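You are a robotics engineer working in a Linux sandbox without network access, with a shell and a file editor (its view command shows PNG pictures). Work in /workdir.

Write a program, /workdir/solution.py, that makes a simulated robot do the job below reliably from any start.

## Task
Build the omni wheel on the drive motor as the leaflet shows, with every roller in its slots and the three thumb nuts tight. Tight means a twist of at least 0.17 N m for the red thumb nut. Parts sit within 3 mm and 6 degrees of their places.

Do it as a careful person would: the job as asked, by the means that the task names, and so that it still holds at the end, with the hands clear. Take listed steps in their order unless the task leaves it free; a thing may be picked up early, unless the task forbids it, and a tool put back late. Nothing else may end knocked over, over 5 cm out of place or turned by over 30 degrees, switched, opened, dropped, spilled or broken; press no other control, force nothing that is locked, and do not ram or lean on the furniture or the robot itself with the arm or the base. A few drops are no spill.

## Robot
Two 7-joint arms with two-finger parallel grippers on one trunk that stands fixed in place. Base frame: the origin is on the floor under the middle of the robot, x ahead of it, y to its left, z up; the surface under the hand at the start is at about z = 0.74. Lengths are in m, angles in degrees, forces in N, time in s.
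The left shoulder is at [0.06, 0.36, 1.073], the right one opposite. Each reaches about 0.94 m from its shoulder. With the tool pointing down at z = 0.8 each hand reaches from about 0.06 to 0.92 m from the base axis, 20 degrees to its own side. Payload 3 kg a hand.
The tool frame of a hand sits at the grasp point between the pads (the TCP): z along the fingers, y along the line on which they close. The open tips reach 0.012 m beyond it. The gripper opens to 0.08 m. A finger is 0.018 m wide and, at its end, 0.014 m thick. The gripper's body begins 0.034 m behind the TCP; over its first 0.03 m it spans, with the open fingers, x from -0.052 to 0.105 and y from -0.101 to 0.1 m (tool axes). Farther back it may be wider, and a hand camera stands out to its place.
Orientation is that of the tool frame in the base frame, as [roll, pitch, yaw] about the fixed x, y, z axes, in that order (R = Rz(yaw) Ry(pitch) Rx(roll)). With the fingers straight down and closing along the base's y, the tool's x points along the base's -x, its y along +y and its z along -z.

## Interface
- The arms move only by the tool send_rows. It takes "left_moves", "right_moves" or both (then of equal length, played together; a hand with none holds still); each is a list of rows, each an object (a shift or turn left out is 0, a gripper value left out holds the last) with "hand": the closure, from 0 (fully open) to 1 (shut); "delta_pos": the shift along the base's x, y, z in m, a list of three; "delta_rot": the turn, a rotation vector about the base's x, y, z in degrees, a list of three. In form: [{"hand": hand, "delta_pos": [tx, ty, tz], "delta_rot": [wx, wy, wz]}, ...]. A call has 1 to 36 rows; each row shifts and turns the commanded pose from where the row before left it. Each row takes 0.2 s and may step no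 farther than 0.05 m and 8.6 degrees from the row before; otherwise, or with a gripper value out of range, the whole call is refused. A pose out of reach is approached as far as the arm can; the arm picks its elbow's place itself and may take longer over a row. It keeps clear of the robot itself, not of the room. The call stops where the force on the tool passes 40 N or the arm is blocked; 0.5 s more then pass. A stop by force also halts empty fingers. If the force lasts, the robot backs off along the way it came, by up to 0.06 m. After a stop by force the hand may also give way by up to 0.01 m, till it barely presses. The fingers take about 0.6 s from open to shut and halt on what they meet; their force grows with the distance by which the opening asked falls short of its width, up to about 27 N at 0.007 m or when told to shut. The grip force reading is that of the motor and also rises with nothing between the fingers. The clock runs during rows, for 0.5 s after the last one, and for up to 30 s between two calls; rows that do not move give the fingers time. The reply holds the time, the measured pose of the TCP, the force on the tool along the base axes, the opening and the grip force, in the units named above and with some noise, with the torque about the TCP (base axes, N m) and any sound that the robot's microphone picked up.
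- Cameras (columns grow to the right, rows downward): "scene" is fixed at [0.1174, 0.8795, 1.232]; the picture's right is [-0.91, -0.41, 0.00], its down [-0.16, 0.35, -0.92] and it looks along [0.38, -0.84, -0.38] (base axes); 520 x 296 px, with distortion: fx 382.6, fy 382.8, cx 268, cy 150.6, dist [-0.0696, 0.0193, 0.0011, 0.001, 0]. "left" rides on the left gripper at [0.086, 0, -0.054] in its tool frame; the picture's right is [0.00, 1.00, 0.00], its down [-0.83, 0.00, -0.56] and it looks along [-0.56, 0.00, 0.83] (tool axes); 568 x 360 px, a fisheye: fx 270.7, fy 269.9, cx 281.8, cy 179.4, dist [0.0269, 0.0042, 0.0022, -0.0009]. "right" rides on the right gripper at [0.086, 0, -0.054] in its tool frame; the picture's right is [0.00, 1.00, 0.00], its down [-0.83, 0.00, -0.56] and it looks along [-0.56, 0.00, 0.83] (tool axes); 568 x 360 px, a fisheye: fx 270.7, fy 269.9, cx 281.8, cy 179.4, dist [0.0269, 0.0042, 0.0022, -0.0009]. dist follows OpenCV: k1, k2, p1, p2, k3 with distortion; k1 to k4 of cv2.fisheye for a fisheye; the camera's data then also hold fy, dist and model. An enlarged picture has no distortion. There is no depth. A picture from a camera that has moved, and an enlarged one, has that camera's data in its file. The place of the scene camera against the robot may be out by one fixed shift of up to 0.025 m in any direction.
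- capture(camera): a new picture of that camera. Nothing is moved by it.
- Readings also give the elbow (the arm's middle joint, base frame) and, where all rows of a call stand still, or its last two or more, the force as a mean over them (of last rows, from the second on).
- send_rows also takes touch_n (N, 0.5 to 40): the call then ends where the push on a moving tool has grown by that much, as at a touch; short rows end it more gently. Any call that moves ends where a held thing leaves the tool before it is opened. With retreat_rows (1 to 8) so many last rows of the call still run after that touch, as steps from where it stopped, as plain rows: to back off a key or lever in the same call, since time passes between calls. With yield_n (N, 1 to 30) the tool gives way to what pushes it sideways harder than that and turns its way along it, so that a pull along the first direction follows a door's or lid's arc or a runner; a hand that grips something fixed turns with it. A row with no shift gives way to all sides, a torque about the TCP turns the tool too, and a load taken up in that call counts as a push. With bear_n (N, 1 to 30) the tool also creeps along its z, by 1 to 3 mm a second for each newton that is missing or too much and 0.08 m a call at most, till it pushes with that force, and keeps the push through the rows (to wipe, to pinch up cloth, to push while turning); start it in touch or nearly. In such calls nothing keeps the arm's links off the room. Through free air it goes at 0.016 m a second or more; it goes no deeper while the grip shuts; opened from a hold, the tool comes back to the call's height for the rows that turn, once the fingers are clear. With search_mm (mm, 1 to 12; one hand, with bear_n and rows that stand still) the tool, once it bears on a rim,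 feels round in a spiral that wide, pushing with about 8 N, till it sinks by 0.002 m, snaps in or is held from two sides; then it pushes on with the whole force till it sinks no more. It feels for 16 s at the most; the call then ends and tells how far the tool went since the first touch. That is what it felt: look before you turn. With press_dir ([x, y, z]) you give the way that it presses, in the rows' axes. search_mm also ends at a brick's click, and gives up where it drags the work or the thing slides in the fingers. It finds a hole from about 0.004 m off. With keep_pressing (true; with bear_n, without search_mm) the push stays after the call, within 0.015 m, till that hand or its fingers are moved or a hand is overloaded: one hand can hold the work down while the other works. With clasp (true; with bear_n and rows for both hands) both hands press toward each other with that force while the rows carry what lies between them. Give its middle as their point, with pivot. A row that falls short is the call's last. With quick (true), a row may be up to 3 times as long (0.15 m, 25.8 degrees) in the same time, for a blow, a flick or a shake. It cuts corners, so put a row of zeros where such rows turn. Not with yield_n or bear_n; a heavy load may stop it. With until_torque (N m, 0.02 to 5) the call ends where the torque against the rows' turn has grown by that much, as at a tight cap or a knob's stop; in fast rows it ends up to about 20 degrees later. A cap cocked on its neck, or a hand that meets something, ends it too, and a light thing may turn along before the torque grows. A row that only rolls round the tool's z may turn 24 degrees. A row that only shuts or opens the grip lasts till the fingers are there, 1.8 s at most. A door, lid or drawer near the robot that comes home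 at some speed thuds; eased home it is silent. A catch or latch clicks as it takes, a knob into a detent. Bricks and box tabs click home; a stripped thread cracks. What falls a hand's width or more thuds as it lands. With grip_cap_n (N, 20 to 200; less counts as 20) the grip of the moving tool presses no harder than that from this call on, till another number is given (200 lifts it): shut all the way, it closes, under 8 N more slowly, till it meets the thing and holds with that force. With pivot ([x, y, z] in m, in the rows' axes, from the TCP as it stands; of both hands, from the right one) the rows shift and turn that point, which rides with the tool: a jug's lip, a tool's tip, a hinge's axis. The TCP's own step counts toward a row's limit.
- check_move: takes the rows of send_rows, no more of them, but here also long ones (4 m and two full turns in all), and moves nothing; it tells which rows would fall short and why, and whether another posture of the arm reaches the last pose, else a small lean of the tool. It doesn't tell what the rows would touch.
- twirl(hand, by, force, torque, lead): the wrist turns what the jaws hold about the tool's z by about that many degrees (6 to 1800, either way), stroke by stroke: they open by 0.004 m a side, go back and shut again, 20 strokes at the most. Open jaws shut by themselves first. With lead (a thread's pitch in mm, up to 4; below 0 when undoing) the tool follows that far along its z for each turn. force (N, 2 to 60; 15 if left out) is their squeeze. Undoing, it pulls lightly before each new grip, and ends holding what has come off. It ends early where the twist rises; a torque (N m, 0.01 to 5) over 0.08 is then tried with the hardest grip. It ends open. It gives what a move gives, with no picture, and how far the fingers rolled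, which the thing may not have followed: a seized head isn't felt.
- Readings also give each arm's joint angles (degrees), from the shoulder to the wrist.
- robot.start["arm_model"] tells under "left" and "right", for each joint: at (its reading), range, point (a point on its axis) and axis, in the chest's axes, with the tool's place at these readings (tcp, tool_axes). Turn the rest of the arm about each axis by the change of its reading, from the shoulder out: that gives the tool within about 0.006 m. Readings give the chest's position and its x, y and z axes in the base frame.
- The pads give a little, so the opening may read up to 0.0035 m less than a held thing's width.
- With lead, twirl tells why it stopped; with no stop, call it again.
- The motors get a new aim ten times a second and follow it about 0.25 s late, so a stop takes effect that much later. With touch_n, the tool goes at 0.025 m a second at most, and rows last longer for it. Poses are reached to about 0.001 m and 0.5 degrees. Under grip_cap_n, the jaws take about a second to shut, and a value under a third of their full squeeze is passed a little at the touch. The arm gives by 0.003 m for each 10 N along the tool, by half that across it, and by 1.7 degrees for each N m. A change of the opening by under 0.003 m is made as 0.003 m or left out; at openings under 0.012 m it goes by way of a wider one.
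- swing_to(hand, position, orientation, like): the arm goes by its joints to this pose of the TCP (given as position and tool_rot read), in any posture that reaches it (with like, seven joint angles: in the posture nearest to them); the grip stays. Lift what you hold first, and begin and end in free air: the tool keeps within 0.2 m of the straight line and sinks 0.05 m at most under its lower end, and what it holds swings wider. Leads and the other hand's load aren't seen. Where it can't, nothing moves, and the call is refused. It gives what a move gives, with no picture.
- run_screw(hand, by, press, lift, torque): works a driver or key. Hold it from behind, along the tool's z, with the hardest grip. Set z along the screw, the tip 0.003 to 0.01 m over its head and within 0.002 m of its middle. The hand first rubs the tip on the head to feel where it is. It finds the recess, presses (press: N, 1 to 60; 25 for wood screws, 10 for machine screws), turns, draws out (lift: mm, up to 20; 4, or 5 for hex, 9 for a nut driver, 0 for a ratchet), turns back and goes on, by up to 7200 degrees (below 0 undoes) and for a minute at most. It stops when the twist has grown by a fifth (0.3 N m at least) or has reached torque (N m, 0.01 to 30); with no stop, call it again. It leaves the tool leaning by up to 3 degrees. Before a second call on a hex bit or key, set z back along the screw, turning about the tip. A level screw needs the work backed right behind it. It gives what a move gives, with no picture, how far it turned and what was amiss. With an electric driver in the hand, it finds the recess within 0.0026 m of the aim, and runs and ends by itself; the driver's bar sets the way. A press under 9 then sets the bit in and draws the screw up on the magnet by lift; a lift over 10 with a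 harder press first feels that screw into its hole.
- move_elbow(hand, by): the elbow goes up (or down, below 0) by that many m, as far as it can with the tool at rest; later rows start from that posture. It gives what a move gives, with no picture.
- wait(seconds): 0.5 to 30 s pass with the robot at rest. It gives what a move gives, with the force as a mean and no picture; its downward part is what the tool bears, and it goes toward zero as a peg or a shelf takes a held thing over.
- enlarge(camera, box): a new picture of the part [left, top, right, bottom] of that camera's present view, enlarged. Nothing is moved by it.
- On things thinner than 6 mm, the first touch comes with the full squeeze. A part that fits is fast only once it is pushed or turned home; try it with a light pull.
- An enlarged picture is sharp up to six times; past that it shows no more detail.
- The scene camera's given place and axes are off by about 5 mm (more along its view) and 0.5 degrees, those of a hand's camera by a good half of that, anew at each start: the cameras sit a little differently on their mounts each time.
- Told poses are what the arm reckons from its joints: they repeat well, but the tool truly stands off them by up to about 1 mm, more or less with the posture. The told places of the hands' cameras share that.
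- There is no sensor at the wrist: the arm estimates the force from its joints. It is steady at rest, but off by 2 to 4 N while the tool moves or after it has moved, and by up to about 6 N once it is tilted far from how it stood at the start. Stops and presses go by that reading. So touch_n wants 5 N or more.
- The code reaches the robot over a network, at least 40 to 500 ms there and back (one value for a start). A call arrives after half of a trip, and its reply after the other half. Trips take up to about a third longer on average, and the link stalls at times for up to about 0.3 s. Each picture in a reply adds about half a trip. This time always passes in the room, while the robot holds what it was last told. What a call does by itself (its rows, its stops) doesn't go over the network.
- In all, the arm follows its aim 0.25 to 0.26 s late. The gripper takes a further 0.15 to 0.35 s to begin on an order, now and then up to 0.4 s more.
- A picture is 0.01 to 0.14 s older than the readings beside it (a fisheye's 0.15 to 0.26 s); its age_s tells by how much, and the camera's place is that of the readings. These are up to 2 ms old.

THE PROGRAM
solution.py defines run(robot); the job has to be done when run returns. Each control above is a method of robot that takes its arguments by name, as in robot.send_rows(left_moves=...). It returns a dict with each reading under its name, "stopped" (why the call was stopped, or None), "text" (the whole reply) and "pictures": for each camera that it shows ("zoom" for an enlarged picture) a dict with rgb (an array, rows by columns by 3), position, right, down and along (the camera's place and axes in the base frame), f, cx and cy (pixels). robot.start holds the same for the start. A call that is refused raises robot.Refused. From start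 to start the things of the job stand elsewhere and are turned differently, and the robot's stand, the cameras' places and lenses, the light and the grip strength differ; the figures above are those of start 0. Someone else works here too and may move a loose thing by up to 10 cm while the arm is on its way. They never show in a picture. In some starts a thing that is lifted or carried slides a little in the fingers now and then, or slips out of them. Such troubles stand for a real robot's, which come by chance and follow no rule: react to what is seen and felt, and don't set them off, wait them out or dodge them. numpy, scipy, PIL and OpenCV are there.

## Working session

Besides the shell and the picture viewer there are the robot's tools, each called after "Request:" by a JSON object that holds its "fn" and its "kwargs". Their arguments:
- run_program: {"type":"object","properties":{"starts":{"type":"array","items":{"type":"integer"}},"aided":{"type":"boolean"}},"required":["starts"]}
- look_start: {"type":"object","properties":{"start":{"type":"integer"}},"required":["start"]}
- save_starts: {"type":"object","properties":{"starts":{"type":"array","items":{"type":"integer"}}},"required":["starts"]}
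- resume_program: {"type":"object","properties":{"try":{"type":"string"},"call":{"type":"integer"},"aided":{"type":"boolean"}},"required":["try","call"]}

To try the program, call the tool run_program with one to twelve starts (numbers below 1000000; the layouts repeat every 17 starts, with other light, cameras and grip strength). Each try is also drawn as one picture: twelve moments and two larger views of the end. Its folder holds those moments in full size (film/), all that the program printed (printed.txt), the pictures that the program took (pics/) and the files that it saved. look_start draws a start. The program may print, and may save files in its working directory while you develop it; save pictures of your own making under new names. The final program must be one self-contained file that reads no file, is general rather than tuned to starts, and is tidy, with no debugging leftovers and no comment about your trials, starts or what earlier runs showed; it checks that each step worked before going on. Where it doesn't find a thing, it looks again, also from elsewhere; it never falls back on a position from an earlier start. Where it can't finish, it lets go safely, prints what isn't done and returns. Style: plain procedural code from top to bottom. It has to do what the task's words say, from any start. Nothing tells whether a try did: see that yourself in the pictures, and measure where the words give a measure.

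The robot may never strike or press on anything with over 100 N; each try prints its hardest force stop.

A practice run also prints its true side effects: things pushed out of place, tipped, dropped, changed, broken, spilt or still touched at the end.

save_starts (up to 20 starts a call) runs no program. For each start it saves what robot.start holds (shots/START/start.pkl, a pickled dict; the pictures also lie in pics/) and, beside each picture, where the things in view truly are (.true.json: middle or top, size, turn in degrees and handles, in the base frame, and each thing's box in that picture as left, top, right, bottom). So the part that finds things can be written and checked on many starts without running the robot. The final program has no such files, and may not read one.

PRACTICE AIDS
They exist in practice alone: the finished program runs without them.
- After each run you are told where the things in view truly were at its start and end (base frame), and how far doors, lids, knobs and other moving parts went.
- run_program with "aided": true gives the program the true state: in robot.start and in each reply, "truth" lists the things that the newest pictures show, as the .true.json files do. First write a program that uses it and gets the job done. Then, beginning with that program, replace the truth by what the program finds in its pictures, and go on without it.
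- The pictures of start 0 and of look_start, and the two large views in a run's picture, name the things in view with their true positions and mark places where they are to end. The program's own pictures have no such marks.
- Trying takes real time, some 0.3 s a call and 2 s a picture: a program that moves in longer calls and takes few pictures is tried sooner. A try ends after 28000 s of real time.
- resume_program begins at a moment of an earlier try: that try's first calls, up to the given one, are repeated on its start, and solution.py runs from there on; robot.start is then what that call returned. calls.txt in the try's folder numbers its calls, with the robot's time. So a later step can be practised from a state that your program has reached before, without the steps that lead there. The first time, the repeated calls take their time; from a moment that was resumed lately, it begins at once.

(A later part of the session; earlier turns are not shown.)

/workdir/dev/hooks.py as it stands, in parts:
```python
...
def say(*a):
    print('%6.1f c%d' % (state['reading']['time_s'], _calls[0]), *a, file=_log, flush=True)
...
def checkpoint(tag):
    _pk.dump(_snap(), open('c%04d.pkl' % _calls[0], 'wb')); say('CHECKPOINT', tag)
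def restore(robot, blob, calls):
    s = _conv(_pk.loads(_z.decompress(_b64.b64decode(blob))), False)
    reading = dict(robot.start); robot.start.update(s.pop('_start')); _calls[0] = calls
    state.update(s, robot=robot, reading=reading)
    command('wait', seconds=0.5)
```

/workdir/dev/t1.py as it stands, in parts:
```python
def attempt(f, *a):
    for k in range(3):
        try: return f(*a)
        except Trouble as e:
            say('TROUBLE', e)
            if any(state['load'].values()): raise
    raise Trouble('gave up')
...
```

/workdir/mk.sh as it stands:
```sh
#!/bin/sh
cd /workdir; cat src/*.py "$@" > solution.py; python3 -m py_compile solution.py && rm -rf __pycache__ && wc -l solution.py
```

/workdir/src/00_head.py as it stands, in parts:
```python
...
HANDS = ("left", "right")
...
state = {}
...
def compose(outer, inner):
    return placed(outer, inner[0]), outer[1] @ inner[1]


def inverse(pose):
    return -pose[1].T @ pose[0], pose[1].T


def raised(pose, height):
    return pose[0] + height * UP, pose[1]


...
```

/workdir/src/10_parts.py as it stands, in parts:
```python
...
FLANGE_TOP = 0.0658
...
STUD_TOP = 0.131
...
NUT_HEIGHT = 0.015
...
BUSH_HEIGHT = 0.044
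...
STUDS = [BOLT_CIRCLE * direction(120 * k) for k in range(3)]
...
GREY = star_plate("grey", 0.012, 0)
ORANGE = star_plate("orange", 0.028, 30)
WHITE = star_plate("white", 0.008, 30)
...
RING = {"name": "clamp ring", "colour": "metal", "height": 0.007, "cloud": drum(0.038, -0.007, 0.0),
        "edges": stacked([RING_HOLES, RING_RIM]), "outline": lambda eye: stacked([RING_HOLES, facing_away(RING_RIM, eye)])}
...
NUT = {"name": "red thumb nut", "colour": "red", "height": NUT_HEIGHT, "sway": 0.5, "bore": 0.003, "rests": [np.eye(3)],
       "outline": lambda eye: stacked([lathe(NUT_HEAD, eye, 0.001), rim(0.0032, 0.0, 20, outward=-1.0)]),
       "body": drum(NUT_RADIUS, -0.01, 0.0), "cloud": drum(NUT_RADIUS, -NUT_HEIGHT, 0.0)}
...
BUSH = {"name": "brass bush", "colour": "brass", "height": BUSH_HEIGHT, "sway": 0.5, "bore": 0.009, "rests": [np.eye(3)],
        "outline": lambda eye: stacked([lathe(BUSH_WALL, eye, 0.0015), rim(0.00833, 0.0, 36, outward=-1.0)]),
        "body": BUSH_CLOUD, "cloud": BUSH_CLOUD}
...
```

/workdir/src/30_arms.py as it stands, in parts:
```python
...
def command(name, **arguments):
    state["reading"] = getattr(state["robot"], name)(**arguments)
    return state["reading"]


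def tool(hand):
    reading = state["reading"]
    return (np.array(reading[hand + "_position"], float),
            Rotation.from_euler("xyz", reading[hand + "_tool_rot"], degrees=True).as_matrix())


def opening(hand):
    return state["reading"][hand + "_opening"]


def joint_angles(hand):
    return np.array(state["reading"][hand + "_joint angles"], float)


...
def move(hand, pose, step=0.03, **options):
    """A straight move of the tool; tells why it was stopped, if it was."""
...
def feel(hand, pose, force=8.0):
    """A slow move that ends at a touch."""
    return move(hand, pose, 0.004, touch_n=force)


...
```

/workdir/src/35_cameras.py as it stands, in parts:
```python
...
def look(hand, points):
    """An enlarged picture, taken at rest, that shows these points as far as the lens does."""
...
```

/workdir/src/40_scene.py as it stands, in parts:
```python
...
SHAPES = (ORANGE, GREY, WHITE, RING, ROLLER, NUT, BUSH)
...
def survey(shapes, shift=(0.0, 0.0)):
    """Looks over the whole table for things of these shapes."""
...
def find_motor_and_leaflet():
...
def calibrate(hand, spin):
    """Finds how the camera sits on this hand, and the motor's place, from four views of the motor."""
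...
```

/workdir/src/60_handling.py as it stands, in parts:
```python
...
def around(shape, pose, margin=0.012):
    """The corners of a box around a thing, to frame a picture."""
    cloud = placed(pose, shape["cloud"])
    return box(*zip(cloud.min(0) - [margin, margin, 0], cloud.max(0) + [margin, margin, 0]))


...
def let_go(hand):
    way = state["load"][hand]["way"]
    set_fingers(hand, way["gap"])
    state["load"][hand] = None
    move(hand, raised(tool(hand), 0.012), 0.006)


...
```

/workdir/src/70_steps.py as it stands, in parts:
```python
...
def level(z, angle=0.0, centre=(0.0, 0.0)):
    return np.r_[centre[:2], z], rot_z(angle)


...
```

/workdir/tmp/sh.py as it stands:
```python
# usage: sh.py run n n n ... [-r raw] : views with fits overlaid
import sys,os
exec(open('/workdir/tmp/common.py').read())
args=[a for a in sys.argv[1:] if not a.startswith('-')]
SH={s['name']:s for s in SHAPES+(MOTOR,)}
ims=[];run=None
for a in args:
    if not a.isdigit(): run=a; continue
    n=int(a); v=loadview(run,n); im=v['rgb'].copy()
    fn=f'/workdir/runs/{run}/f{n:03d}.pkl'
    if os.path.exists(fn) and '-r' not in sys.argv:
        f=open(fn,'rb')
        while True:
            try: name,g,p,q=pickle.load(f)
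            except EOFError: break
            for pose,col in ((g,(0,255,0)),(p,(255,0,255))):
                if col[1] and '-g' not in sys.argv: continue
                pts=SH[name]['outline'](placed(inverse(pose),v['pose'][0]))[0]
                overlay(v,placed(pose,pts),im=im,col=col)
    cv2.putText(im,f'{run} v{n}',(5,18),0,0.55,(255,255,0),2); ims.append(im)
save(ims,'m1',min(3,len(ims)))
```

```bash
cd /workdir; cat > tmp/lg.sh <<'EOF'
#!/bin/sh
# brief log
grep -E "PICK|TROUBLE|lowered|!|note|REFUSED|shut|${2:-zzzz}" /workdir/runs/$1/log.txt | sed -E 's/the force on the tool changed by.*/touch/; s/star plate//; s/blue roller/roller/; s/  +/ /g' | cut -c1-170
EOF
chmod +x tmp/lg.sh; tmp/lg.sh 011_start1 | grep -v shut | tail -32; echo; tmp/lg.sh 011_start2 | grep -v shut| tail -32; tail -12 runs/011_start1/log.txt | cut -c1-200
```

```text
 156.0 c91 PICK grey left cost 1.18 [402.8 346. 754.5] lean 14 yaw -21 seat 0 w 0.072 [ 4. 20. 0. 148. -10. 25. -7.]
 192.4 c113 lowered short 1.3 load-seat [ 0.4 -0.3 1. ] mm [-0.2 -0.3 0.1] deg held [-0.3 0.2 -0.4] mm [-0.2 0.1 0. ] deg
 197.6 c118 PICK roller left cost 0.46 [530. -32.5 749.4] lean 0 yaw -25 seat 0 w 0.038 [ 40. 39. 0. 111. 0. 30. 15.]
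 206.6 c125 note v26 [('blue', 12)]
 206.6 c125 TROUBLE the roller is not where it was
 206.6 c125 PICK roller left cost 0.47 [530.4 -39.6 755.4] lean 0 yaw -25 seat 0 w 0.038 [ 40. 39. 0. 110. 0. 31. 15.]
 238.4 c147 lowered short -0.0 load-seat [ 0.3 -0.3 0.3] mm [0.1 0.1 0.1] deg held [0.4 0.2 0.1] mm [ 0.2 -0. 0.3] deg
 243.6 c152 PICK roller left cost 0.52 [ 409.4 -288.2 745. ] lean 0 yaw -69 seat 2 w 0.038 [62. 58. 0. 75. -0. 47. -7.]
 275.1 c174 lowered short -0.3 load-seat [0. 0. 0.8] mm [-0.1 -0.1 0.1] deg held [ 0.3 0.1 -0.6] mm [ 0.2 0. -0.2] deg
 280.4 c179 PICK roller left cost 0.59 [469.4 134. 748. ] lean 8 yaw -125 seat 3 w 0.038 [ 27. 25. 0. 140. -30. 16. -69.]
 311.7 c202 lowered short 2.0 load-seat [ 0.6 -0.4 3.3] mm [-0.4 -0.1 0. ] deg held [ 0.3 0.2 -0.6] mm [-0.3 0.5 0.1] deg
 317.8 c207 PICK roller left cost 0.54 [405.5 24.6 747.6] lean 0 yaw -89 seat 1 w 0.038 [ 44. 26. 0. 139. 0. 15. -45.]
 345.5 c226 lowered short 0.1 load-seat [-0. 0.2 1. ] mm [ 0. -0.3 -0.6] deg held [ 0.2 0.3 -0.3] mm [-0.4 -0.1 0.2] deg
 350.8 c231 PICK roller left cost 0.60 [346.8 -38.9 748.8] lean 0 yaw -101 seat 1 w 0.038 [ 54. 27. 0. 137. 0. 16. -46.]
 381.0 c253 lowered short 1.7 load-seat [-0.2 -0.5 2.6] mm [0.3 0.4 0. ] deg held [ 0.3 0.2 -0.4] mm [-0.1 -0.2 0.3] deg
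 386.6 c258 PICK roller left cost 0.59 [ 348.7 -102.4 750. ] lean 0 yaw 126 seat 0 w 0.038 [ 58. 32. 0. 126. -0. 22. -176.]
 419.2 c281 lowered short 0.4 load-seat [-0.2 -0.5 0.4] mm [ 0. -0.2 -0.4] deg held [0. 0.2 1.6] mm [0.2 0.2 0. ] deg
 424.8 c286 PICK orange left cost 0.44 [585.3 358.5 766.6] lean 0 yaw -130 seat 0 w 0.072 [ 3. 28. 0. 134. -1. 18. -126.]
 462.0 c313 ! send_rows stopped in row 15 (left hand): touch
 462.0 c313 lowered short 6.5 load-seat [0.8 0.1 6.4] mm [-0. 0.1 0. ] deg held [ 0.5 0.2 -0.6] mm [ 0.1 -0.2 0. ] deg
 467.3 c318 PICK roller left cost 0.67 [ 390.1 -168.9 748.5] lean 0 yaw -85 seat 0 w 0.038 [ 58. 41. 0. 109. 0. 31. -27.]
 503.5 c343 ! send_rows stopped in row 5 (left hand): touch
 503.5 c343 lowered short 2.3 load-seat [-0.2 -0.3 3.6] mm [0.2 0.2 0.2] deg held [-0.6 0.2 -0.9] mm [0.1 0. 0.2] deg
 508.8 c348 PICK roller left cost 0.85 [459.6 205. 751. ] lean 18 yaw -139 seat 2 w 0.038 [ 18. 22. 0. 144. -75. 16. -48.]
 542.2 c372 lowered short 0.3 load-seat [-0.2 -0.1 1.3] mm [ 0.1 -0. 0.2] deg held [-0.2 0.1 -0.5] mm [ 0.2 -0.1 -0.2] deg
 547.5 c377 PICK roller right cost 0.91 [ 715.7 -180. 745.1] lean 0 yaw 85 seat 0 w 0.038 [ 15. 48. 0. 94. 0. 38. -70.]
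 584.5 c402 lowered short 0.6 load-seat [0.5 0.1 0.6] mm [ 0.2 -0.3 0.3] deg held [-2.8 -0.3 2.9] mm [-0.3 0. -0.6] deg
 589.9 c407 PICK roller right cost 0.71 [ 551.5 -311.8 743.5] lean 0 yaw 98 seat 0 w 0.038 [ 6. 28. 0. 136. 0. 16. -92.]
 622.3 c431 lowered short 0.2 load-seat [0.3 0.6 0.8] mm [-0.2 -0. 0. ] deg held [-2.3 -0.4 0. ] mm [ 0.4 -0.2 -0. ] deg
 627.5 c436 TROUBLE no way was found to mount a roller
 627.5 c436 TROUBLE no way was found to mount a roller
 627.5 c436 TROUBLE no way was found to mount a roller

 159.9 c78 lowered short 0.9 load-seat [-0. 0.4 0.9] mm [-0.1 0.2 -0. ] deg held [-0.9 0.1 2. ] mm [-0.1 0.6 -0.2] deg
 165.9 c83 PICK grey left cost 0.83 [400.5 346. 753.7] lean 14 yaw 10 seat 0 w 0.072 [ 1. 20. 0. 149. 5. 25. 6.]
 205.1 c107 lowered short 0.7 load-seat [ 0. -0.3 0.7] mm [-0.4 0.2 -0. ] deg held [-0.1 0.3 0.1] mm [-0.1 0.1 0.4] deg
 211.1 c112 PICK roller left cost 0.38 [390.8 62.5 744.9] lean 0 yaw -2 seat 0 w 0.038 [ 42. 24. 0. 145. -1. 11. 41.]
 244.4 c133 lowered short -0.0 load-seat [-0.6 -0.5 0.7] mm [-0.4 0.2 0.1] deg held [ 0. 0.1 -0.3] mm [ 0.1 -0.1 -0.1] deg
 250.4 c138 PICK roller left cost 0.53 [ 477.1 -194.1 745.9] lean 0 yaw -60 seat 2 w 0.038 [53. 50. 0. 90. -0. 40. -6.]
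 262.0 c145 note v28 [('blue', 11)]
 262.0 c145 TROUBLE the roller is not where it was
 262.0 c145 PICK roller left cost 0.58 [ 474.6 -199.7 752.2] lean 0 yaw -60 seat 4 w 0.038 [53. 50. 0. 89. -0. 41. -6.]
 300.1 c169 lowered short 0.4 load-seat [-0.1 -0.1 0.7] mm [ 0. 0.1 -0. ] deg held [-0.5 0.1 0.2] mm [0.5 0.4 0.1] deg
 306.4 c174 PICK roller left cost 0.53 [531.1 -56.9 751.3] lean 0 yaw -141 seat 1 w 0.038 [ 41. 41. 0. 107. -0. 32. -100.]
 340.4 c196 lowered short 0.2 load-seat [ 0.6 -0.3 0.8] mm [ 0.2 -0.1 -0.1] deg held [-0.4 0.1 -0.2] mm [-0. 0.2 0.2] deg
 346.6 c201 PICK roller left cost 0.63 [626.2 98.4 745.6] lean 0 yaw 144 seat 2 w 0.038 [ 25. 41. 0. 108. 0. 31. -192.]
 386.9 c226 lowered short 0.6 load-seat [-0.8 0.7 1.4] mm [0.2 0.2 0.2] deg held [ 0.4 0.3 -0.2] mm [-0.3 -0. -0.3] deg
 393.4 c231 PICK roller left cost 0.56 [343.8 -92.5 747.9] lean 0 yaw 155 seat 0 w 0.038 [ 58. 31. 0. 128. 0. 21. -147.]
 427.3 c253 lowered short -0.1 load-seat [-0.1 -0.3 1. ] mm [-0.2 -0.1 0. ] deg held [-0.5 0.2 -0.3] mm [-0.7 -0.1 0.5] deg
 433.6 c258 PICK roller left cost 0.66 [ 435.3 -307.7 747.7] lean 0 yaw 128 seat 0 w 0.038 [ 61. 64. 0. 62. -0. 53. -172.]
 471.0 c280 ! send_rows stopped in row 6 (left hand): touch
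 471.0 c280 lowered short 3.2 load-seat [-0.3 0.2 3.2] mm [ 0. -0. 0.] deg held [0.4 0.1 0.4] mm [-0.3 0.4 -0.1] deg
 477.4 c285 PICK orange left cost 0.45 [599.4 351.9 767.1] lean 0 yaw 175 seat 0 w 0.072 [ 1. 28. 0. 134. 1. 18. -185.]
 517.2 c310 lowered short 0.2 load-seat [-0.2 -0.2 0.4] mm [-0.1 -0.2 -0.4] deg held [0.6 0.2 0.6] mm [-0.2 0. 0.4] deg
 523.2 c315 PICK roller right cost 0.83 [ 694.5 -220.7 747.4] lean 0 yaw 19 seat 4 w 0.038 [ 12. 44. 0. 102. -0. 34. -7.]
 572.4 c343 lowered short 0.9 load-seat [ 0.5 -0. 1.9] mm [ 0.3 0.1 -0.2] deg held [-0.6 -0.5 -0.5] mm [ 0.1 -0.1 0.2] deg
 578.5 c348 PICK roller right cost 1.12 [653.1 -11. 750.4] lean 18 yaw 148 seat 1 w 0.038 [ 32. 47. 0. 97. -32. 32. -89.]
 613.4 c370 lowered short -0.3 load-seat [ 0. -0.2 1.1] mm [-0.1 -0.1 -0.1] deg held [ 1.3 -0.5 -1. ] mm [-0.1 0.1 -0.1] deg
 619.4 c375 PICK roller right cost 0.58 [692.2 -5.2 746.7] lean 0 yaw 37 seat 3 w 0.038 [29. 56. 0. 79. 0. 45. -8.]
 656.7 c400 lowered short 0.5 load-seat [0.3 0.1 1.6] mm [ 0.2 -0.2 0.1] deg held [ 0.5 -0.6 -0.4] mm [ 0.2 -1.2 0.2] deg
 662.7 c405 PICK roller right cost 1.20 [436.8 4.6 745. ] lean 30 yaw 161 seat 1 w 0.038 [ 47. 31. 0. 128. -76. 28. -43.]
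 700.9 c430 lowered short 0.4 load-seat [ 0. -0.6 2.2] mm [-0.1 0. 0.3] deg held [ 0.2 -0.5 -1.3] mm [ 0. -0.3 -0.6] deg
 707.4 c435 TROUBLE no way was found to mount a roller
 707.4 c435 TROUBLE no way was found to mount a roller
 707.4 c435 TROUBLE no way was found to mount a roller
 613.6 c424   fit v79 blue roller q=0.98 [-1.1  2.1 -0.2] mm [ 0.1 -0.2  0.3] deg
 613.6 c424   fit v79 orange star plate q=0.21 [ 0.1  0.1 -0.3] mm [-0.1 -0.2  0.3] deg
 616.7 c427   fit v80 blue roller q=0.99 [ 0.  -0.1  0.1] mm [ 0. -0.  0.] deg
 618.7 c428   feel [ 0.2 -0.2 -0.5] mm [-0.3  0.3  0. ] deg F [1.4, -1.0, 1.1]
 620.5 c430   settle 2 [ 0.1 -0.1 -0. ] mm [0.2 0.1 0. ] deg
 622.3 c431   feel [0.3 0.7 0.2] mm [-0.2 -0.   0. ] deg F [0.2, -0.5, 1.3]
 622.3 c431   lowered short 0.2 load-seat [0.3 0.6 0.8] mm [-0.2 -0.   0. ] deg held [-2.3 -0.4  0. ] mm [ 0.4 -0.2 -0. ] deg
 627.5 c436   fit v81 blue roller q=0.91 [ 0.5 -0.1 -5.6] mm [ 0.  -0.2  0.4] deg
 627.5 c436 CHECKPOINT roller
 627.5 c436 TROUBLE no way was found to mount a blue roller
 627.5 c436 TROUBLE no way was found to mount a blue roller
 627.5 c436 TROUBLE no way was found to mount a blue roller
```

```bash
cd /workdir && awk '$1>=424' runs/011_start1/log.txt | grep -E "fit|lowered|shut|PICK" | sed -E 's/star plate//; s/blue roller/roller/; s/  +/ /g' | cut -c1-130 | head -52; python3 tmp/sh.py 011_start1 60 61 64 66 74 76
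```

```text
 424.8 c286 fit v56 roller q=0.93 [-0.3 -0.1 -0. ] mm [ 0.5 0.3 -0.5] deg
 424.8 c286 PICK orange left cost 0.44 [585.3 358.5 766.6] lean 0 yaw -130 seat 0 w 0.072 [ 3. 28. 0. 134. -1. 18. -126.]
 430.1 c290 fit v57 orange q=1.00 [ 2.1 -2.9 2. ] mm [-0.2 0. -0.3] deg
 433.4 c293 fit v58 orange q=1.00 [-0.2 0. -0. ] mm [-0. 0.1 -0.1] deg
 441.1 c298 shut 0.0696 19.5 [-1.5, -0.8, -1.4]
 449.9 c305 fit v59 orange q=0.91 [ 0.1 -0.1 -0.1] mm [-0.1 0.2 0.1] deg
 453.4 c308 fit v60 orange q=0.92 [-0. -0. -0.] mm [0. 0. 0.] deg
 462.0 c313 lowered short 6.5 load-seat [0.8 0.1 6.4] mm [-0. 0.1 0. ] deg held [ 0.5 0.2 -0.6] mm [ 0.1 -0.2 0. ] deg
 467.3 c318 fit v61 orange q=1.00 [0.9 0.2 6.2] mm [-0.1 0.1 0.2] deg
 467.3 c318 PICK roller left cost 0.67 [ 390.1 -168.9 748.5] lean 0 yaw -85 seat 0 w 0.038 [ 58. 41. 0. 109. 0. 31. -27.]
 474.7 c322 fit v62 roller q=0.98 [2.3 2.3 4.8] mm [ 0. -0. -0.3] deg
 478.1 c325 fit v63 roller q=0.97 [-0.2 -0.2 0.3] mm [-0. 0. -0.] deg
 485.8 c330 shut 0.0374 20.1 [0.7, 1.1, -0.6]
 493.9 c335 fit v64 roller q=1.00 [0.1 0. 0.1] mm [-0.7 -0. 0.5] deg
 493.9 c335 fit v64 orange q=0.98 [-0. -0.1 0.1] mm [ 0. 0. -0.1] deg
 497.0 c338 fit v65 roller q=0.94 [-0. -0.1 -0. ] mm [ 0.8 -0. -0.7] deg
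 503.5 c343 lowered short 2.3 load-seat [-0.2 -0.3 3.6] mm [0.2 0.2 0.2] deg held [-0.6 0.2 -0.9] mm [0.1 0. 0.2] deg
 508.8 c348 fit v66 roller q=0.82 [-0.7 -0.1 -0.3] mm [ 0.5 -0. 0.6] deg
 508.8 c348 PICK roller left cost 0.85 [459.6 205. 751. ] lean 18 yaw -139 seat 2 w 0.038 [ 18. 22. 0. 144. -75. 16. -48.]
 515.0 c352 fit v67 roller q=0.98 [ 0.4 -2.4 2.1] mm [-0. -0. 0.7] deg
 518.4 c355 fit v68 roller q=0.94 [0.1 0.1 0.3] mm [ 0.1 0.1 -0.1] deg
 526.0 c360 shut 0.0371 19.6 [-1.8, 0.3, -0.2]
 535.4 c367 fit v69 roller q=0.99 [ 0.4 -0.1 0.5] mm [-0.1 -0. 0.1] deg
 535.4 c367 fit v69 orange q=1.00 [ 0. -0.1 -0.1] mm [0.1 0. 0.1] deg
 538.5 c370 fit v70 roller q=1.00 [0. 0. 0.1] mm [-0. 0. 0.] deg
 542.2 c372 lowered short 0.3 load-seat [-0.2 -0.1 1.3] mm [ 0.1 -0. 0.2] deg held [-0.2 0.1 -0.5] mm [ 0.2 -0.1 -0.2] deg
 547.5 c377 fit v71 roller q=0.89 [-0.3 0.2 0.9] mm [-0. 0.8 0.2] deg
 547.5 c377 PICK roller right cost 0.91 [ 715.7 -180. 745.1] lean 0 yaw 85 seat 0 w 0.038 [ 15. 48. 0. 94. 0. 38. -70.]
 562.6 c386 fit v72 roller q=0.98 [-2.3 -4. 6.3] mm [-0. -0.2 -0.7] deg
 566.0 c389 fit v73 roller q=0.98 [0.3 0.2 0.2] mm [ 1.5 -0. 0. ] deg
 571.6 c392 shut 0.0374 20.0 [-1.1, 0.4, 1.1]
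 577.9 c397 fit v74 roller q=1.00 [ 1.4 2.5 -3.3] mm [0.2 0.3 0.7] deg
 577.9 c397 fit v74 orange q=1.00 [-0.8 -0. -0.2] mm [ 0.2 -0.1 0.3] deg
 580.9 c400 fit v75 roller q=1.00 [-0.1 -0.1 0.1] mm [0. 0. 0.] deg
 584.5 c402 lowered short 0.6 load-seat [0.5 0.1 0.6] mm [ 0.2 -0.3 0.3] deg held [-2.8 -0.3 2.9] mm [-0.3 0. -0.6] deg
 589.9 c407 fit v76 roller q=0.33 [ 2.3 3.3 -3.7] mm [-2.4 -4.6 0.5] deg
 589.9 c407 PICK roller right cost 0.71 [ 551.5 -311.8 743.5] lean 0 yaw 98 seat 0 w 0.038 [ 6. 28. 0. 136. 0. 16. -92.]
 595.5 c411 fit v77 roller q=0.98 [-1.1 -1.5 8. ] mm [-0. 0.1 0.1] deg
 598.9 c414 fit v78 roller q=0.97 [-0.1 0.1 0.3] mm [1.6 0.3 0.1] deg
 606.5 c419 shut 0.0374 19.8 [0.2, -0.9, 1.3]
 613.6 c424 fit v79 roller q=0.98 [-1.1 2.1 -0.2] mm [ 0.1 -0.2 0.3] deg
 613.6 c424 fit v79 orange q=0.21 [ 0.1 0.1 -0.3] mm [-0.1 -0.2 0.3] deg
 616.7 c427 fit v80 roller q=0.99 [ 0. -0.1 0.1] mm [ 0. -0. 0.] deg
 622.3 c431 lowered short 0.2 load-seat [0.3 0.6 0.8] mm [-0.2 -0. 0. ] deg held [-2.3 -0.4 0. ] mm [ 0.4 -0.2 -0. ] deg
 627.5 c436 fit v81 roller q=0.91 [ 0.5 -0.1 -5.6] mm [ 0. -0.2 0.4] deg
```

View /workdir/tmp/m1.png

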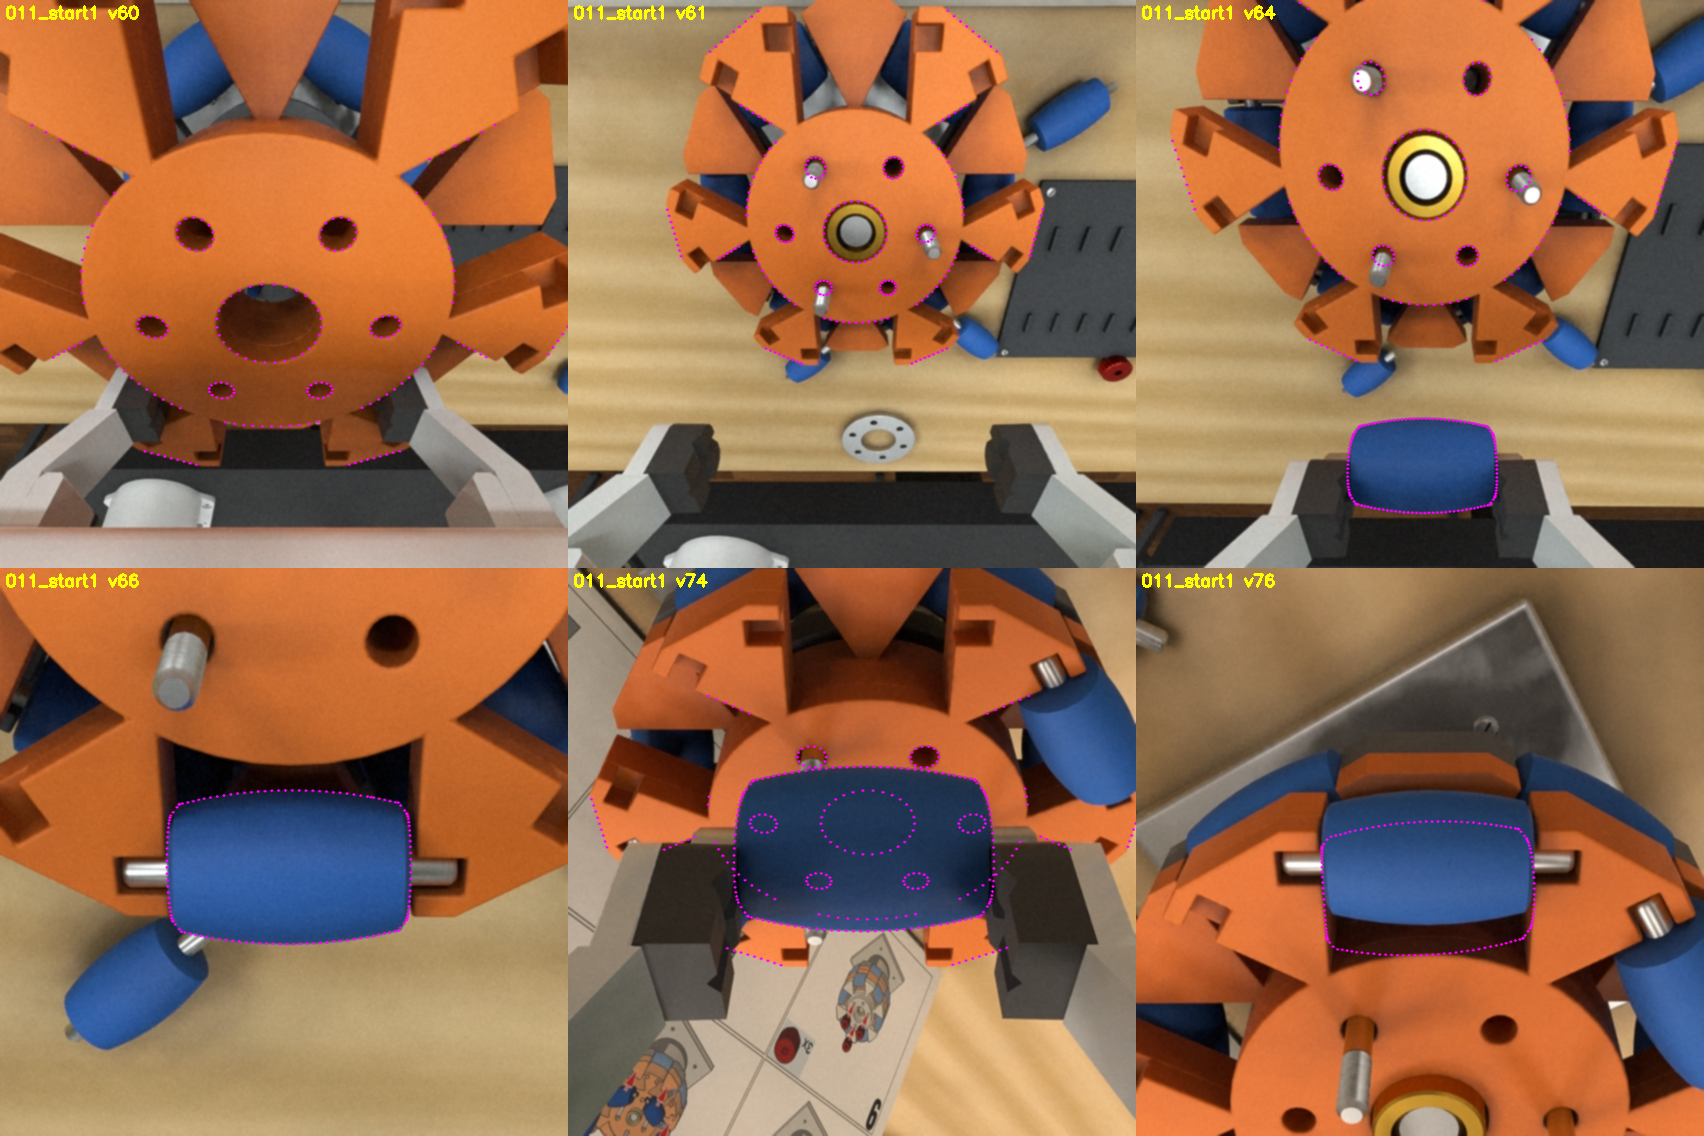

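```bash
cd /workdir && cat > dev/t2.py <<'EOF'
def run(robot):
    state.update(robot=robot, reading=robot.start, mount={h: np.zeros(6) for h in HANDS}, load={h: None for h in HANDS},
                 motor={}, things=[], built=[], bare=[])
    rows=[{'delta_pos':[0,0,0.04]}]*4
    command('send_rows',left_moves=rows,right_moves=rows)
    find_motor_and_leaflet()
    for h in ('right','left'):
        calibrate(h,0)
    survey(SHAPES); checkpoint('survey')
    z=FLANGE_TOP
    attempt(put_on,BUSH,[level(z+BUSH_HEIGHT)],STUD_TOP-z); checkpoint('bush')
    for sh in (GREY,ORANGE,WHITE,RING):
        attempt(put_on,sh,[level(z+sh['height'])],STUD_TOP-z); z+=sh['height']; checkpoint(sh['name'])
    free=list(STUDS)
    for k in range(3):
        h,seat,n=attempt(put_on,NUT,[level(STUD_TOP+NUT_HEIGHT,0,s) for s in free],0.0); free.pop(n); checkpoint('nut on stud')
        z0=tool(h)[0][2]
        feel(h,raised(tool(h),-0.005),6); say('touch dz',(tool(h)[0][2]-z0)*1000)
        look(h,around(NUT,seat))
        for j in range(5):
            r=command('twirl',hand=h,by=1800 if k else 720,lead=1.0,torque=0.25)
            say('twirled dz',(tool(h)[0][2]-z0)*1000,opening(h),joint_angles(h),r[h+'_wrist_force']); 
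            if k==0 and j==0: say(r['text'], list(r))
            look(h,around(NUT,seat))
            if r['stopped'] or 'tight' in r['text'] or 'rose' in r['text']: break
        let_go(h); move(h,raised(tool(h),0.05)); look(h,around(NUT,seat,0.03))
        state['built'].append({'shape':NUT,'pose':compose(inverse(state['motor'][h]),raised(seat,-0.01))}); checkpoint('nut')
EOF
./mk.sh dev/hooks.py dev/t2.py
```

```text
1355 solution.py
```

Request:
{"fn": "run_program", "kwargs": {"starts": [1], "aided": true}}

```text
start 1: the program crashed; ended at 95 s after 50 calls; force stops 0; side effects: none; picture: runs/012_start1/film.png
truly, at the start (base frame, m): drive motor middle [0.611, 0.159, 0.806], turned -90.0 degrees; brass bush middle [0.323, 0.051, 0.762], turned 29.0 degrees; grey star plate middle [0.402, 0.346, 0.746], turned -81.0 degrees; orange star plate middle [0.587, 0.356, 0.754], turned -100.0 degrees; white star plate middle [0.438, 0.573, 0.744], turned 160.0 degrees; clamp ring middle [0.346, 0.138, 0.743], turned 11.0 degrees; blue roller middle [0.46, 0.203, 0.752], turned 131.0 degrees; blue roller middle [0.392, -0.166, 0.752], turned 5.0 degrees; blue roller middle [0.407, 0.024, 0.752], turned 1.0 degrees; blue roller middle [0.349, -0.038, 0.752], turned -11.0 degrees; blue roller middle [0.55, -0.313, 0.752], turned 8.0 degrees; blue roller middle [0.53, -0.039, 0.758], turned -115.0 degrees; blue roller middle [0.486, 0.062, 0.752], turned 51.0 degrees; blue roller middle [0.647, 0.036, 0.752], turned 125.0 degrees; blue roller middle [0.47, 0.132, 0.752], turned 145.0 degrees; blue roller middle [0.351, -0.101, 0.752], turned -144.0 degrees
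truly, at the end (base frame, m): drive motor middle [0.611, 0.159, 0.806], turned -90.0 degrees; brass bush middle [0.323, 0.051, 0.762], turned 29.0 degrees; grey star plate middle [0.402, 0.346, 0.746], turned -81.0 degrees; orange star plate middle [0.587, 0.356, 0.754], turned -100.0 degrees; white star plate middle [0.438, 0.573, 0.744], turned 160.0 degrees; clamp ring middle [0.346, 0.138, 0.743], turned 11.0 degrees; blue roller middle [0.46, 0.203, 0.752], turned 131.0 degrees; blue roller middle [0.392, -0.166, 0.752], turned 5.0 degrees; blue roller middle [0.407, 0.024, 0.752], turned 1.0 degrees; blue roller middle [0.349, -0.038, 0.752], turned -11.0 degrees; blue roller middle [0.55, -0.313, 0.752], turned 8.0 degrees; blue roller middle [0.53, -0.039, 0.758], turned -115.0 degrees; blue roller middle [0.486, 0.062, 0.752], turned 51.0 degrees; blue roller middle [0.647, 0.036, 0.752], turned 125.0 degrees; blue roller middle [0.47, 0.132, 0.752], turned 145.0 degrees; blue roller middle [0.351, -0.101, 0.752], turned -144.0 degrees
Traceback (most recent call last):
  File "solution.py", line 1339, in run
    attempt(put_on,BUSH,[level(z+BUSH_HEIGHT)],STUD_TOP-z); checkpoint('bush')
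    ^^^^^^^
NameError: name 'attempt' is not defined
```

```bash
cd /workdir && python3 - <<'EOF'
s=open('dev/t1.py').read(); i=s.index('def run(')
open('dev/t1.py','w').write(s[i:])
h=open('dev/hooks.py').read()
if 'def attempt' not in h: open('dev/hooks.py','w').write(h+s[:i])
EOF
tail -12 dev/hooks.py
cat > blob.py <<'EOF'
import sys,base64,zlib
run,call=sys.argv[1],int(sys.argv[2])
b=base64.b64encode(zlib.compress(open(f'/workdir/runs/{run}/c{call:04d}.pkl','rb').read())).decode()
open('/workdir/dev/blob.py','w').write(f"BLOB={b!r}\nCALLS={call}\n")
EOF
python3 blob.py 012_start1 50; python3 - <<'EOF'
s=open('/workdir/dev/t2.py').read()
i=s.index("    state.update"); j=s.index("    z=FLANGE_TOP")
s=s[:i]+"    restore(robot,BLOB,CALLS)\n"+s[j:]
s=s.replace("def run(robot):","def run(robot):\n    try: run2(robot)\n    except Exception:\n        import traceback; say(traceback.format_exc()); print('crash')\ndef run2(robot):")
open('/workdir/dev/t2.py','w').write(s)
EOF
./mk.sh dev/hooks.py dev/blob.py dev/t2.py; tail -2 runs/012_start1/calls.txt; python3 -m pyflakes solution.py 2>/dev/null | head
```

```text
def restore(robot, blob, calls):
    s = _conv(_pk.loads(_z.decompress(_b64.b64decode(blob))), False)
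    reading = dict(robot.start); robot.start.update(s.pop('_start')); _calls[0] = calls
    state.update(s, robot=robot, reading=reading)
    command('wait', seconds=0.5)
def attempt(f, *a):
    for k in range(3):
        try: return f(*a)
        except Trouble as e:
            say('TROUBLE', e)
            if any(state['load'].values()): raise
    raise Trouble('gave up')
1361 solution.py
49 94.2 s wait
50 94.4 s enlarge
```

Request:
{"fn": "resume_program", "kwargs": {"try": "012_start1", "call": 50, "aided": true}}

```text
start 1: the program ran to its end; ended at 953 s after 244 calls; force stops 0; side effects: none; picture: runs/013_start1/film.png
truly, at the start (base frame, m): drive motor middle [0.611, 0.159, 0.806], turned -90.0 degrees; brass bush middle [0.323, 0.051, 0.762], turned 29.0 degrees; grey star plate middle [0.402, 0.346, 0.746], turned -81.0 degrees; orange star plate middle [0.587, 0.356, 0.754], turned -100.0 degrees; white star plate middle [0.438, 0.573, 0.744], turned 160.0 degrees; clamp ring middle [0.346, 0.138, 0.743], turned 11.0 degrees; blue roller middle [0.46, 0.203, 0.752], turned 131.0 degrees; blue roller middle [0.392, -0.166, 0.752], turned 5.0 degrees; blue roller middle [0.407, 0.024, 0.752], turned 1.0 degrees; blue roller middle [0.349, -0.038, 0.752], turned -11.0 degrees; blue roller middle [0.55, -0.313, 0.752], turned 8.0 degrees; blue roller middle [0.53, -0.039, 0.758], turned -115.0 degrees; blue roller middle [0.486, 0.062, 0.752], turned 51.0 degrees; blue roller middle [0.647, 0.036, 0.752], turned 125.0 degrees; blue roller middle [0.47, 0.132, 0.752], turned 145.0 degrees; blue roller middle [0.351, -0.101, 0.752], turned -144.0 degrees
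truly, at the end (base frame, m): drive motor middle [0.611, 0.159, 0.806], turned -90.0 degrees; brass bush middle [0.611, 0.159, 0.828], turned -6.0 degrees; grey star plate middle [0.611, 0.159, 0.812], turned -91.0 degrees; orange star plate middle [0.611, 0.159, 0.832], turned -90.0 degrees; white star plate middle [0.611, 0.159, 0.849], turned 90.0 degrees; clamp ring middle [0.611, 0.159, 0.857], turned -150.0 degrees; blue roller middle [0.46, 0.203, 0.752], turned 131.0 degrees; blue roller middle [0.392, -0.166, 0.752], turned 5.0 degrees; blue roller middle [0.407, 0.024, 0.752], turned 1.0 degrees; blue roller middle [0.349, -0.038, 0.752], turned -11.0 degrees; blue roller middle [0.55, -0.313, 0.752], turned 8.0 degrees; blue roller middle [0.53, -0.039, 0.758], turned -115.0 degrees; blue roller middle [0.486, 0.062, 0.752], turned 51.0 degrees; blue roller middle [0.647, 0.036, 0.752], turned 125.0 degrees; blue roller middle [0.47, 0.132, 0.752], turned 145.0 degrees; blue roller middle [0.351, -0.101, 0.752], turned -144.0 degrees
crash
```

```bash
cd /workdir; awk '/PICK white/{f=1} f' runs/013_start1/log.txt | grep -vE "settle|^left_|^right_|^chest" | sed -E 's/star plate//; s/blue roller/roller/; s/  +/ /g; s/left joints allow[^/]*\///' | cut -c1-420 | head -90
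```

```text
 225.4 c146 PICK white left cost 0.70 [437.5 573.2 748.3] lean 0 yaw 70 seat 0 w 0.072 [-32. 26. 0. 142. 0. 12. 38.]
 230.8 c150 fit v15 white q=1.00 [ 0.4 -0.2 0.6] mm [ 0.1 -0.1 -0. ] deg
 234.1 c153 fit v16 white q=1.00 [ 0.3 -0.2 -0.2] mm [ 0.1 0. -0. ] deg
 237.0 c154 feel [-0.1 0.6 0. ] mm [-0.1 -0.2 -0. ] deg F [-1.1, 1.8, -1.3]
 239.6 c156 shut 0.0693 19.8 [-0.6, -0.1, -1.2]
 246.3 c161 fit v17 white q=0.96 [-0.4 0.6 0. ] mm [-0.1 -0.1 -0.1] deg
 249.1 c164 fit v18 white q=0.98 [-0. 0. 0.] mm [ 0. 0. -0.] deg
 251.0 c165 feel [ 0.3 -0.1 -0.3] mm [-0. -0. -0.2] deg F [-1.3, 0.3, -2.2]
 256.2 c169 feel [0.3 0.4 0.4] mm [-0.1 -0.1 0.3] deg F [-2.1, -0.3, -1.8]
 256.2 c169 lowered short 0.4 load-seat [0.3 0.3 0.3] mm [-0.1 -0.1 0.3] deg held [0.5 0.1 0.1] mm [ 0.3 -0. 0. ] deg
 261.5 c174 fit v19 white q=1.00 [ 0.5 0. -0.3] mm [-0.1 -0. 0.1] deg
 261.5 c174 CHECKPOINT white 
 261.5 c174 PICK clamp ring left cost 0.52 [346.9 137.1 753.1] lean 15 yaw 161 seat 0 w 0.076 [ 37. 19. 0. 150. 11. 26. -172.]
 270.0 c178 fit v20 clamp ring q=0.65 [ 1.4 -0.7 -3.5] mm [-0. -0.3 -0.3] deg
 273.7 c181 fit v21 clamp ring q=0.68 [-0.6 -0.2 -1.2] mm [-0.1 0.3 0.2] deg
 276.8 c182 feel [0.7 0.4 0.5] mm [-0.1 -0.2 -0.3] deg F [0.3, 0.2, -1.7]
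 281.6 c186 shut 0.077 20.3 [0.6, 0.0, -1.2]
 293.3 c193 fit v22 clamp ring q=0.85 [ 0.9 0.6 -0.5] mm [-0.2 0. -0.4] deg
 296.1 c196 fit v23 clamp ring q=0.87 [-0.1 0. 0. ] mm [0. 0. 0.] deg
 297.9 c197 feel [0.3 0.2 0.3] mm [-0.2 -0.2 -0.4] deg F [0.2, -0.4, -1.4]
 300.8 c199 feel [-0.4 -0.2 0.1] mm [-0.2 -0. 0.1] deg F [1.3, 0.3, -1.5]
 300.8 c199 lowered short 0.1 load-seat [-0.4 -0.2 0.1] mm [-0.2 -0. 0.1] deg held [-0.8 0.3 0.3] mm [0.1 0.4 0. ] deg
 306.1 c204 fit v24 clamp ring q=0.71 [-1.5 0.2 1.8] mm [-0. -0.2 0.4] deg
 306.1 c204 CHECKPOINT clamp ring
 306.1 c204 PICK red thumb nut left cost 0.53 [450.9 -69.8 757.1] lean 0 yaw -15 seat 1 w 0.024 [ 48. 36. 0. 118. 0. 25. 33.]
 311.4 c208 fit v25 red thumb nut q=0.58 [-1.8 -0.5 5.5] mm [-0.5 -1. -0.1] deg
 314.9 c211 fit v26 red thumb nut q=0.71 [-1.4 0.7 -0.4] mm [-0.4 -1.5 1.7] deg
 317.9 c212 feel [-0.3 -0.6 -0.1] mm [-0.1 0. -0.1] deg F [-0.1, 0.0, -1.1]
 321.2 c215 shut 0.0227 20.0 [-0.4, -0.3, -2.2]
 327.9 c220 fit v27 red thumb nut q=0.91 [ 0.1 0.3 -2.3] mm [ 1.5 -1.5 -0. ] deg
 331.4 c223 fit v28 red thumb nut q=0.90 [ 0.4 0.1 -0.3] mm [ 0. -0.2 -0. ] deg
 333.4 c224 feel [-0.4 0.4 -0. ] mm [-0. -0.1 0.2] deg F [0.2, -0.5, 0.1]
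 335.3 c226 feel [ 0.8 -0.8 1.2] mm [ 0. -0.2 0.2] deg F [-1.0, 0.7, 2.6]
 335.3 c226 lowered short 1.2 load-seat [ 0.8 -0.8 1.2] mm [ 0. -0.2 0.2] deg held [-0.8 0.3 2.5] mm [-0.7 -1.9 -0.1] deg
 335.3 c226 CHECKPOINT nut on stud
 336.6 c227 ! send_rows stopped in row 2 (left hand): the force on the tool changed by as much as was asked; the commanded pose now lies on the row's line, as far along as the tool got |  stopped in row 2 (left hand): the force on the tool changed by as much as was asked; the commanded pose now lies on the row's line, as far along as the tool got
 336.6 c227 feel [-0.1 0.2 4.8] mm [ 0.1 0.1 -0. ] deg F [-0.7, 0.8, -0.7]
 336.6 c227 touch dz -0.19999999999997797
 392.4 c230 ! twirl None | fingers rolled: 720.0 / strokes: 7
 392.4 c230 twirled dz -1.3999999999999568 0.0353 [ -15. 28.4 34.3 113.3 -19.6 45.7 -147. ] [0.0, -1.9, -1.7]
 392.4 c230 time_s: 392.4
fingers rolled: 720.0
strokes: 7 ['stopped', 'text', 'time_s', 'left_position', 'left_tool_rot', 'left_wrist_force', 'left_mean force', 'left_torque', 'left_opening', 'left_gripper_force', 'left_joint angles', 'left_elbow', 'right_position', 'right_tool_rot', 'right_wrist_force', 'right_mean force', 'right_torque', 'right_opening', 'right_gripper_force', 'right_joint angles', 'right_elbow', 'chest position', 'chest axes', 'fingers rolled'
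 464.3 c233 ! twirl None | fingers rolled: 720.0 / strokes: 7
 464.3 c233 twirled dz -5.099999999999993 0.0357 [ -39.7 48.2 64.7 110.3 -50.7 58.4 -179.8] [-0.5, 1.5, 0.8]
 513.6 c236 ! twirl None | fingers rolled: 720.0 / strokes: 5
 513.6 c236 twirled dz -7.099999999999995 0.0353 [ -29.9 37.3 51.5 111.9 -36.6 50.5 -187.7] [-0.7, -0.2, -0.1]
 579.9 c239 ! twirl the twist at the wrist rose to the torque asked for | fingers rolled: 623.0 / strokes: 6 / stopped: the twist at the wrist rose to the torque asked for
 579.9 c239 twirled dz -6.49999999999995 0.0357 [ -2.2 26.3 20.9 112.9 -10.8 44.6 -51.2] [0.7, 1.2, -0.4]
 586.1 c246 CHECKPOINT nut
 586.1 c246 PICK red thumb nut right cost 0.80 [ 655.4 -243.6 759. ] lean 0 yaw 15 seat 0 w 0.024 [ 11. 39. 0. 112. -0. 29. -4.]
 594.8 c251 fit v35 red thumb nut q=0.68 [-2.2 -1.9 5. ] mm [-0. -0.2 -0. ] deg
 598.4 c254 fit v36 red thumb nut q=0.77 [ 0.1 -0.1 -3.3] mm [ 0.3 0. -0.2] deg
 601.6 c255 feel [ 0.2 0.7 -0.4] mm [0.1 0. 0.3] deg F [0.4, -0.5, 1.9]
 605.8 c259 shut 0.0231 20.8 [-0.1, -0.9, 0.9]
 612.1 c264 fit v37 red thumb nut q=0.93 [ 0.2 0.7 -1.9] mm [ 0.2 -0.2 -0. ] deg
 614.9 c267 fit v38 red thumb nut q=0.70 [-0.2 -0.3 0.3] mm [ 0.1 -3.4 0. ] deg
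 616.8 c268 feel [ 0.2 -0.3 0.4] mm [-0. -0.2 -0.1] deg F [-0.6, -0.7, 1.2]
 619.9 c271 feel [-0. 0.5 3.8] mm [ 0.2 0.1 -0. ] deg F [-0.3, 1.0, 6.6]
 619.9 c271 lowered short 3.8 load-seat [-0.1 0.5 3.8] mm [ 0.2 0.1 -0. ] deg held [-0. -0.4 1.1] mm [ 2.1 -2.4 0.3] deg
 619.9 c271 CHECKPOINT nut on stud
 621.0 c272 feel [1.1 1.2 3.5] mm [ 0.1 -0.1 0. ] deg F [1.3, 0.6, 10.9]
 621.0 c272 touch dz -1.5000000000000568
 684.4 c275 ! twirl None | fingers rolled: 1020.0 / strokes: 7
 684.4 c275 twirled dz -6.400000000000072 0.0367 [ 47.9 47.2 -9.5 75. 10.8 60.3 110.8] [-0.1, -1.6, 1.0]
 754.6 c278 ! twirl None | fingers rolled: 1070.0 / strokes: 7
 754.6 c278 twirled dz -10.299999999999976 0.0357 [ 46. 46.7 -6.7 76.2 8.4 58.6 102.2] [0.4, -1.4, 1.3]
 817.5 c281 ! twirl None | fingers rolled: 529.0 / strokes: 7
 817.5 c281 twirled dz -10.800000000000033 0.0357 [ 18.8 51.6 32.1 75.5 -26.2 61.1 -133.1] [0.1, -0.6, 0.2]
 884.9 c284 ! twirl None | fingers rolled: 634.0 / strokes: 8
 884.9 c284 twirled dz -11.099999999999998 0.0357 [ 21.1 50.5 28.5 75.7 -22.3 60.4 -102.5] [0.0, -0.6, 0.3]
 946.4 c287 ! twirl None | fingers rolled: 940.0 / strokes: 6
 946.4 c287 twirled dz -10.800000000000033 0.0357 [ 46.3 46.3 -7.2 77.1 8.8 57.5 101.2] [-0.3, 0.1, 0.5]
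 952.7 c294 CHECKPOINT nut
 952.7 c294 PICK red thumb nut right cost 0.65 [726.8 -69.7 759.5] lean 0 yaw -75 seat 0 w 0.024 [24. 56. 0. 79. 0. 45. 99.]
 952.7 c294 TROUBLE the right arm has no clear way
 952.7 c294 PICK red thumb nut right cost 0.65 [726.8 -69.7 759.5] lean 0 yaw -75 seat 0 w 0.024 [24. 56. 0. 79. 0. 45. 99.]
 952.7 c294 TROUBLE the right arm has no clear way
 952.7 c294 PICK red thumb nut right cost 0.65 [726.8 -69.7 759.5] lean 0 yaw -75 seat 0 w 0.024 [24. 56. 0. 79. 0. 45. 99.]
 952.7 c294 TROUBLE the right arm has no clear way
 952.7 c294 Traceback (most recent call last):
 File "solution.py", line 1339, in run
 try: run2(robot)
 ~~~~^^^^^^^
 File "solution.py", line 1350, in run2
 h,seat,n=attempt(put_on,NUT,[level(STUD_TOP+NUT_HEIGHT,0,s) for s in free],0.0); free.pop(n); checkpoint('nut on stud')
 ~~~~~~~^^^^^^^^^^^^^^^^^^^^^^^^^^^^^^^^^^^^^^^^^^^^^^^^^^^^^^^^^^^^^^^
 File "solution.py", line 1335, in attempt
 raise Trouble('gave up')
<run_path>.Trouble: gave up
```

```bash
cd /workdir && python3 tmp/sh.py 013_start1 26 28 29 33 38 39 40 42 45; cat runs/013_start1/printed.txt | tail -5; ls -la --time-style=full-iso runs/013_start1/v0{00,20,29,30,33,45}.pkl | cut -c30-
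```

```text
crash
92 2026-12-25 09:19:22.669987170 +0000 runs/013_start1/v000.pkl
05 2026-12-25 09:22:45.824467004 +0000 runs/013_start1/v020.pkl
35 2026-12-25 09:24:26.324478600 +0000 runs/013_start1/v029.pkl
31 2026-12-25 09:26:31.588908613 +0000 runs/013_start1/v030.pkl
48 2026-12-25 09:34:48.455435003 +0000 runs/013_start1/v033.pkl
27 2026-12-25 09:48:23.675523486 +0000 runs/013_start1/v045.pkl
```

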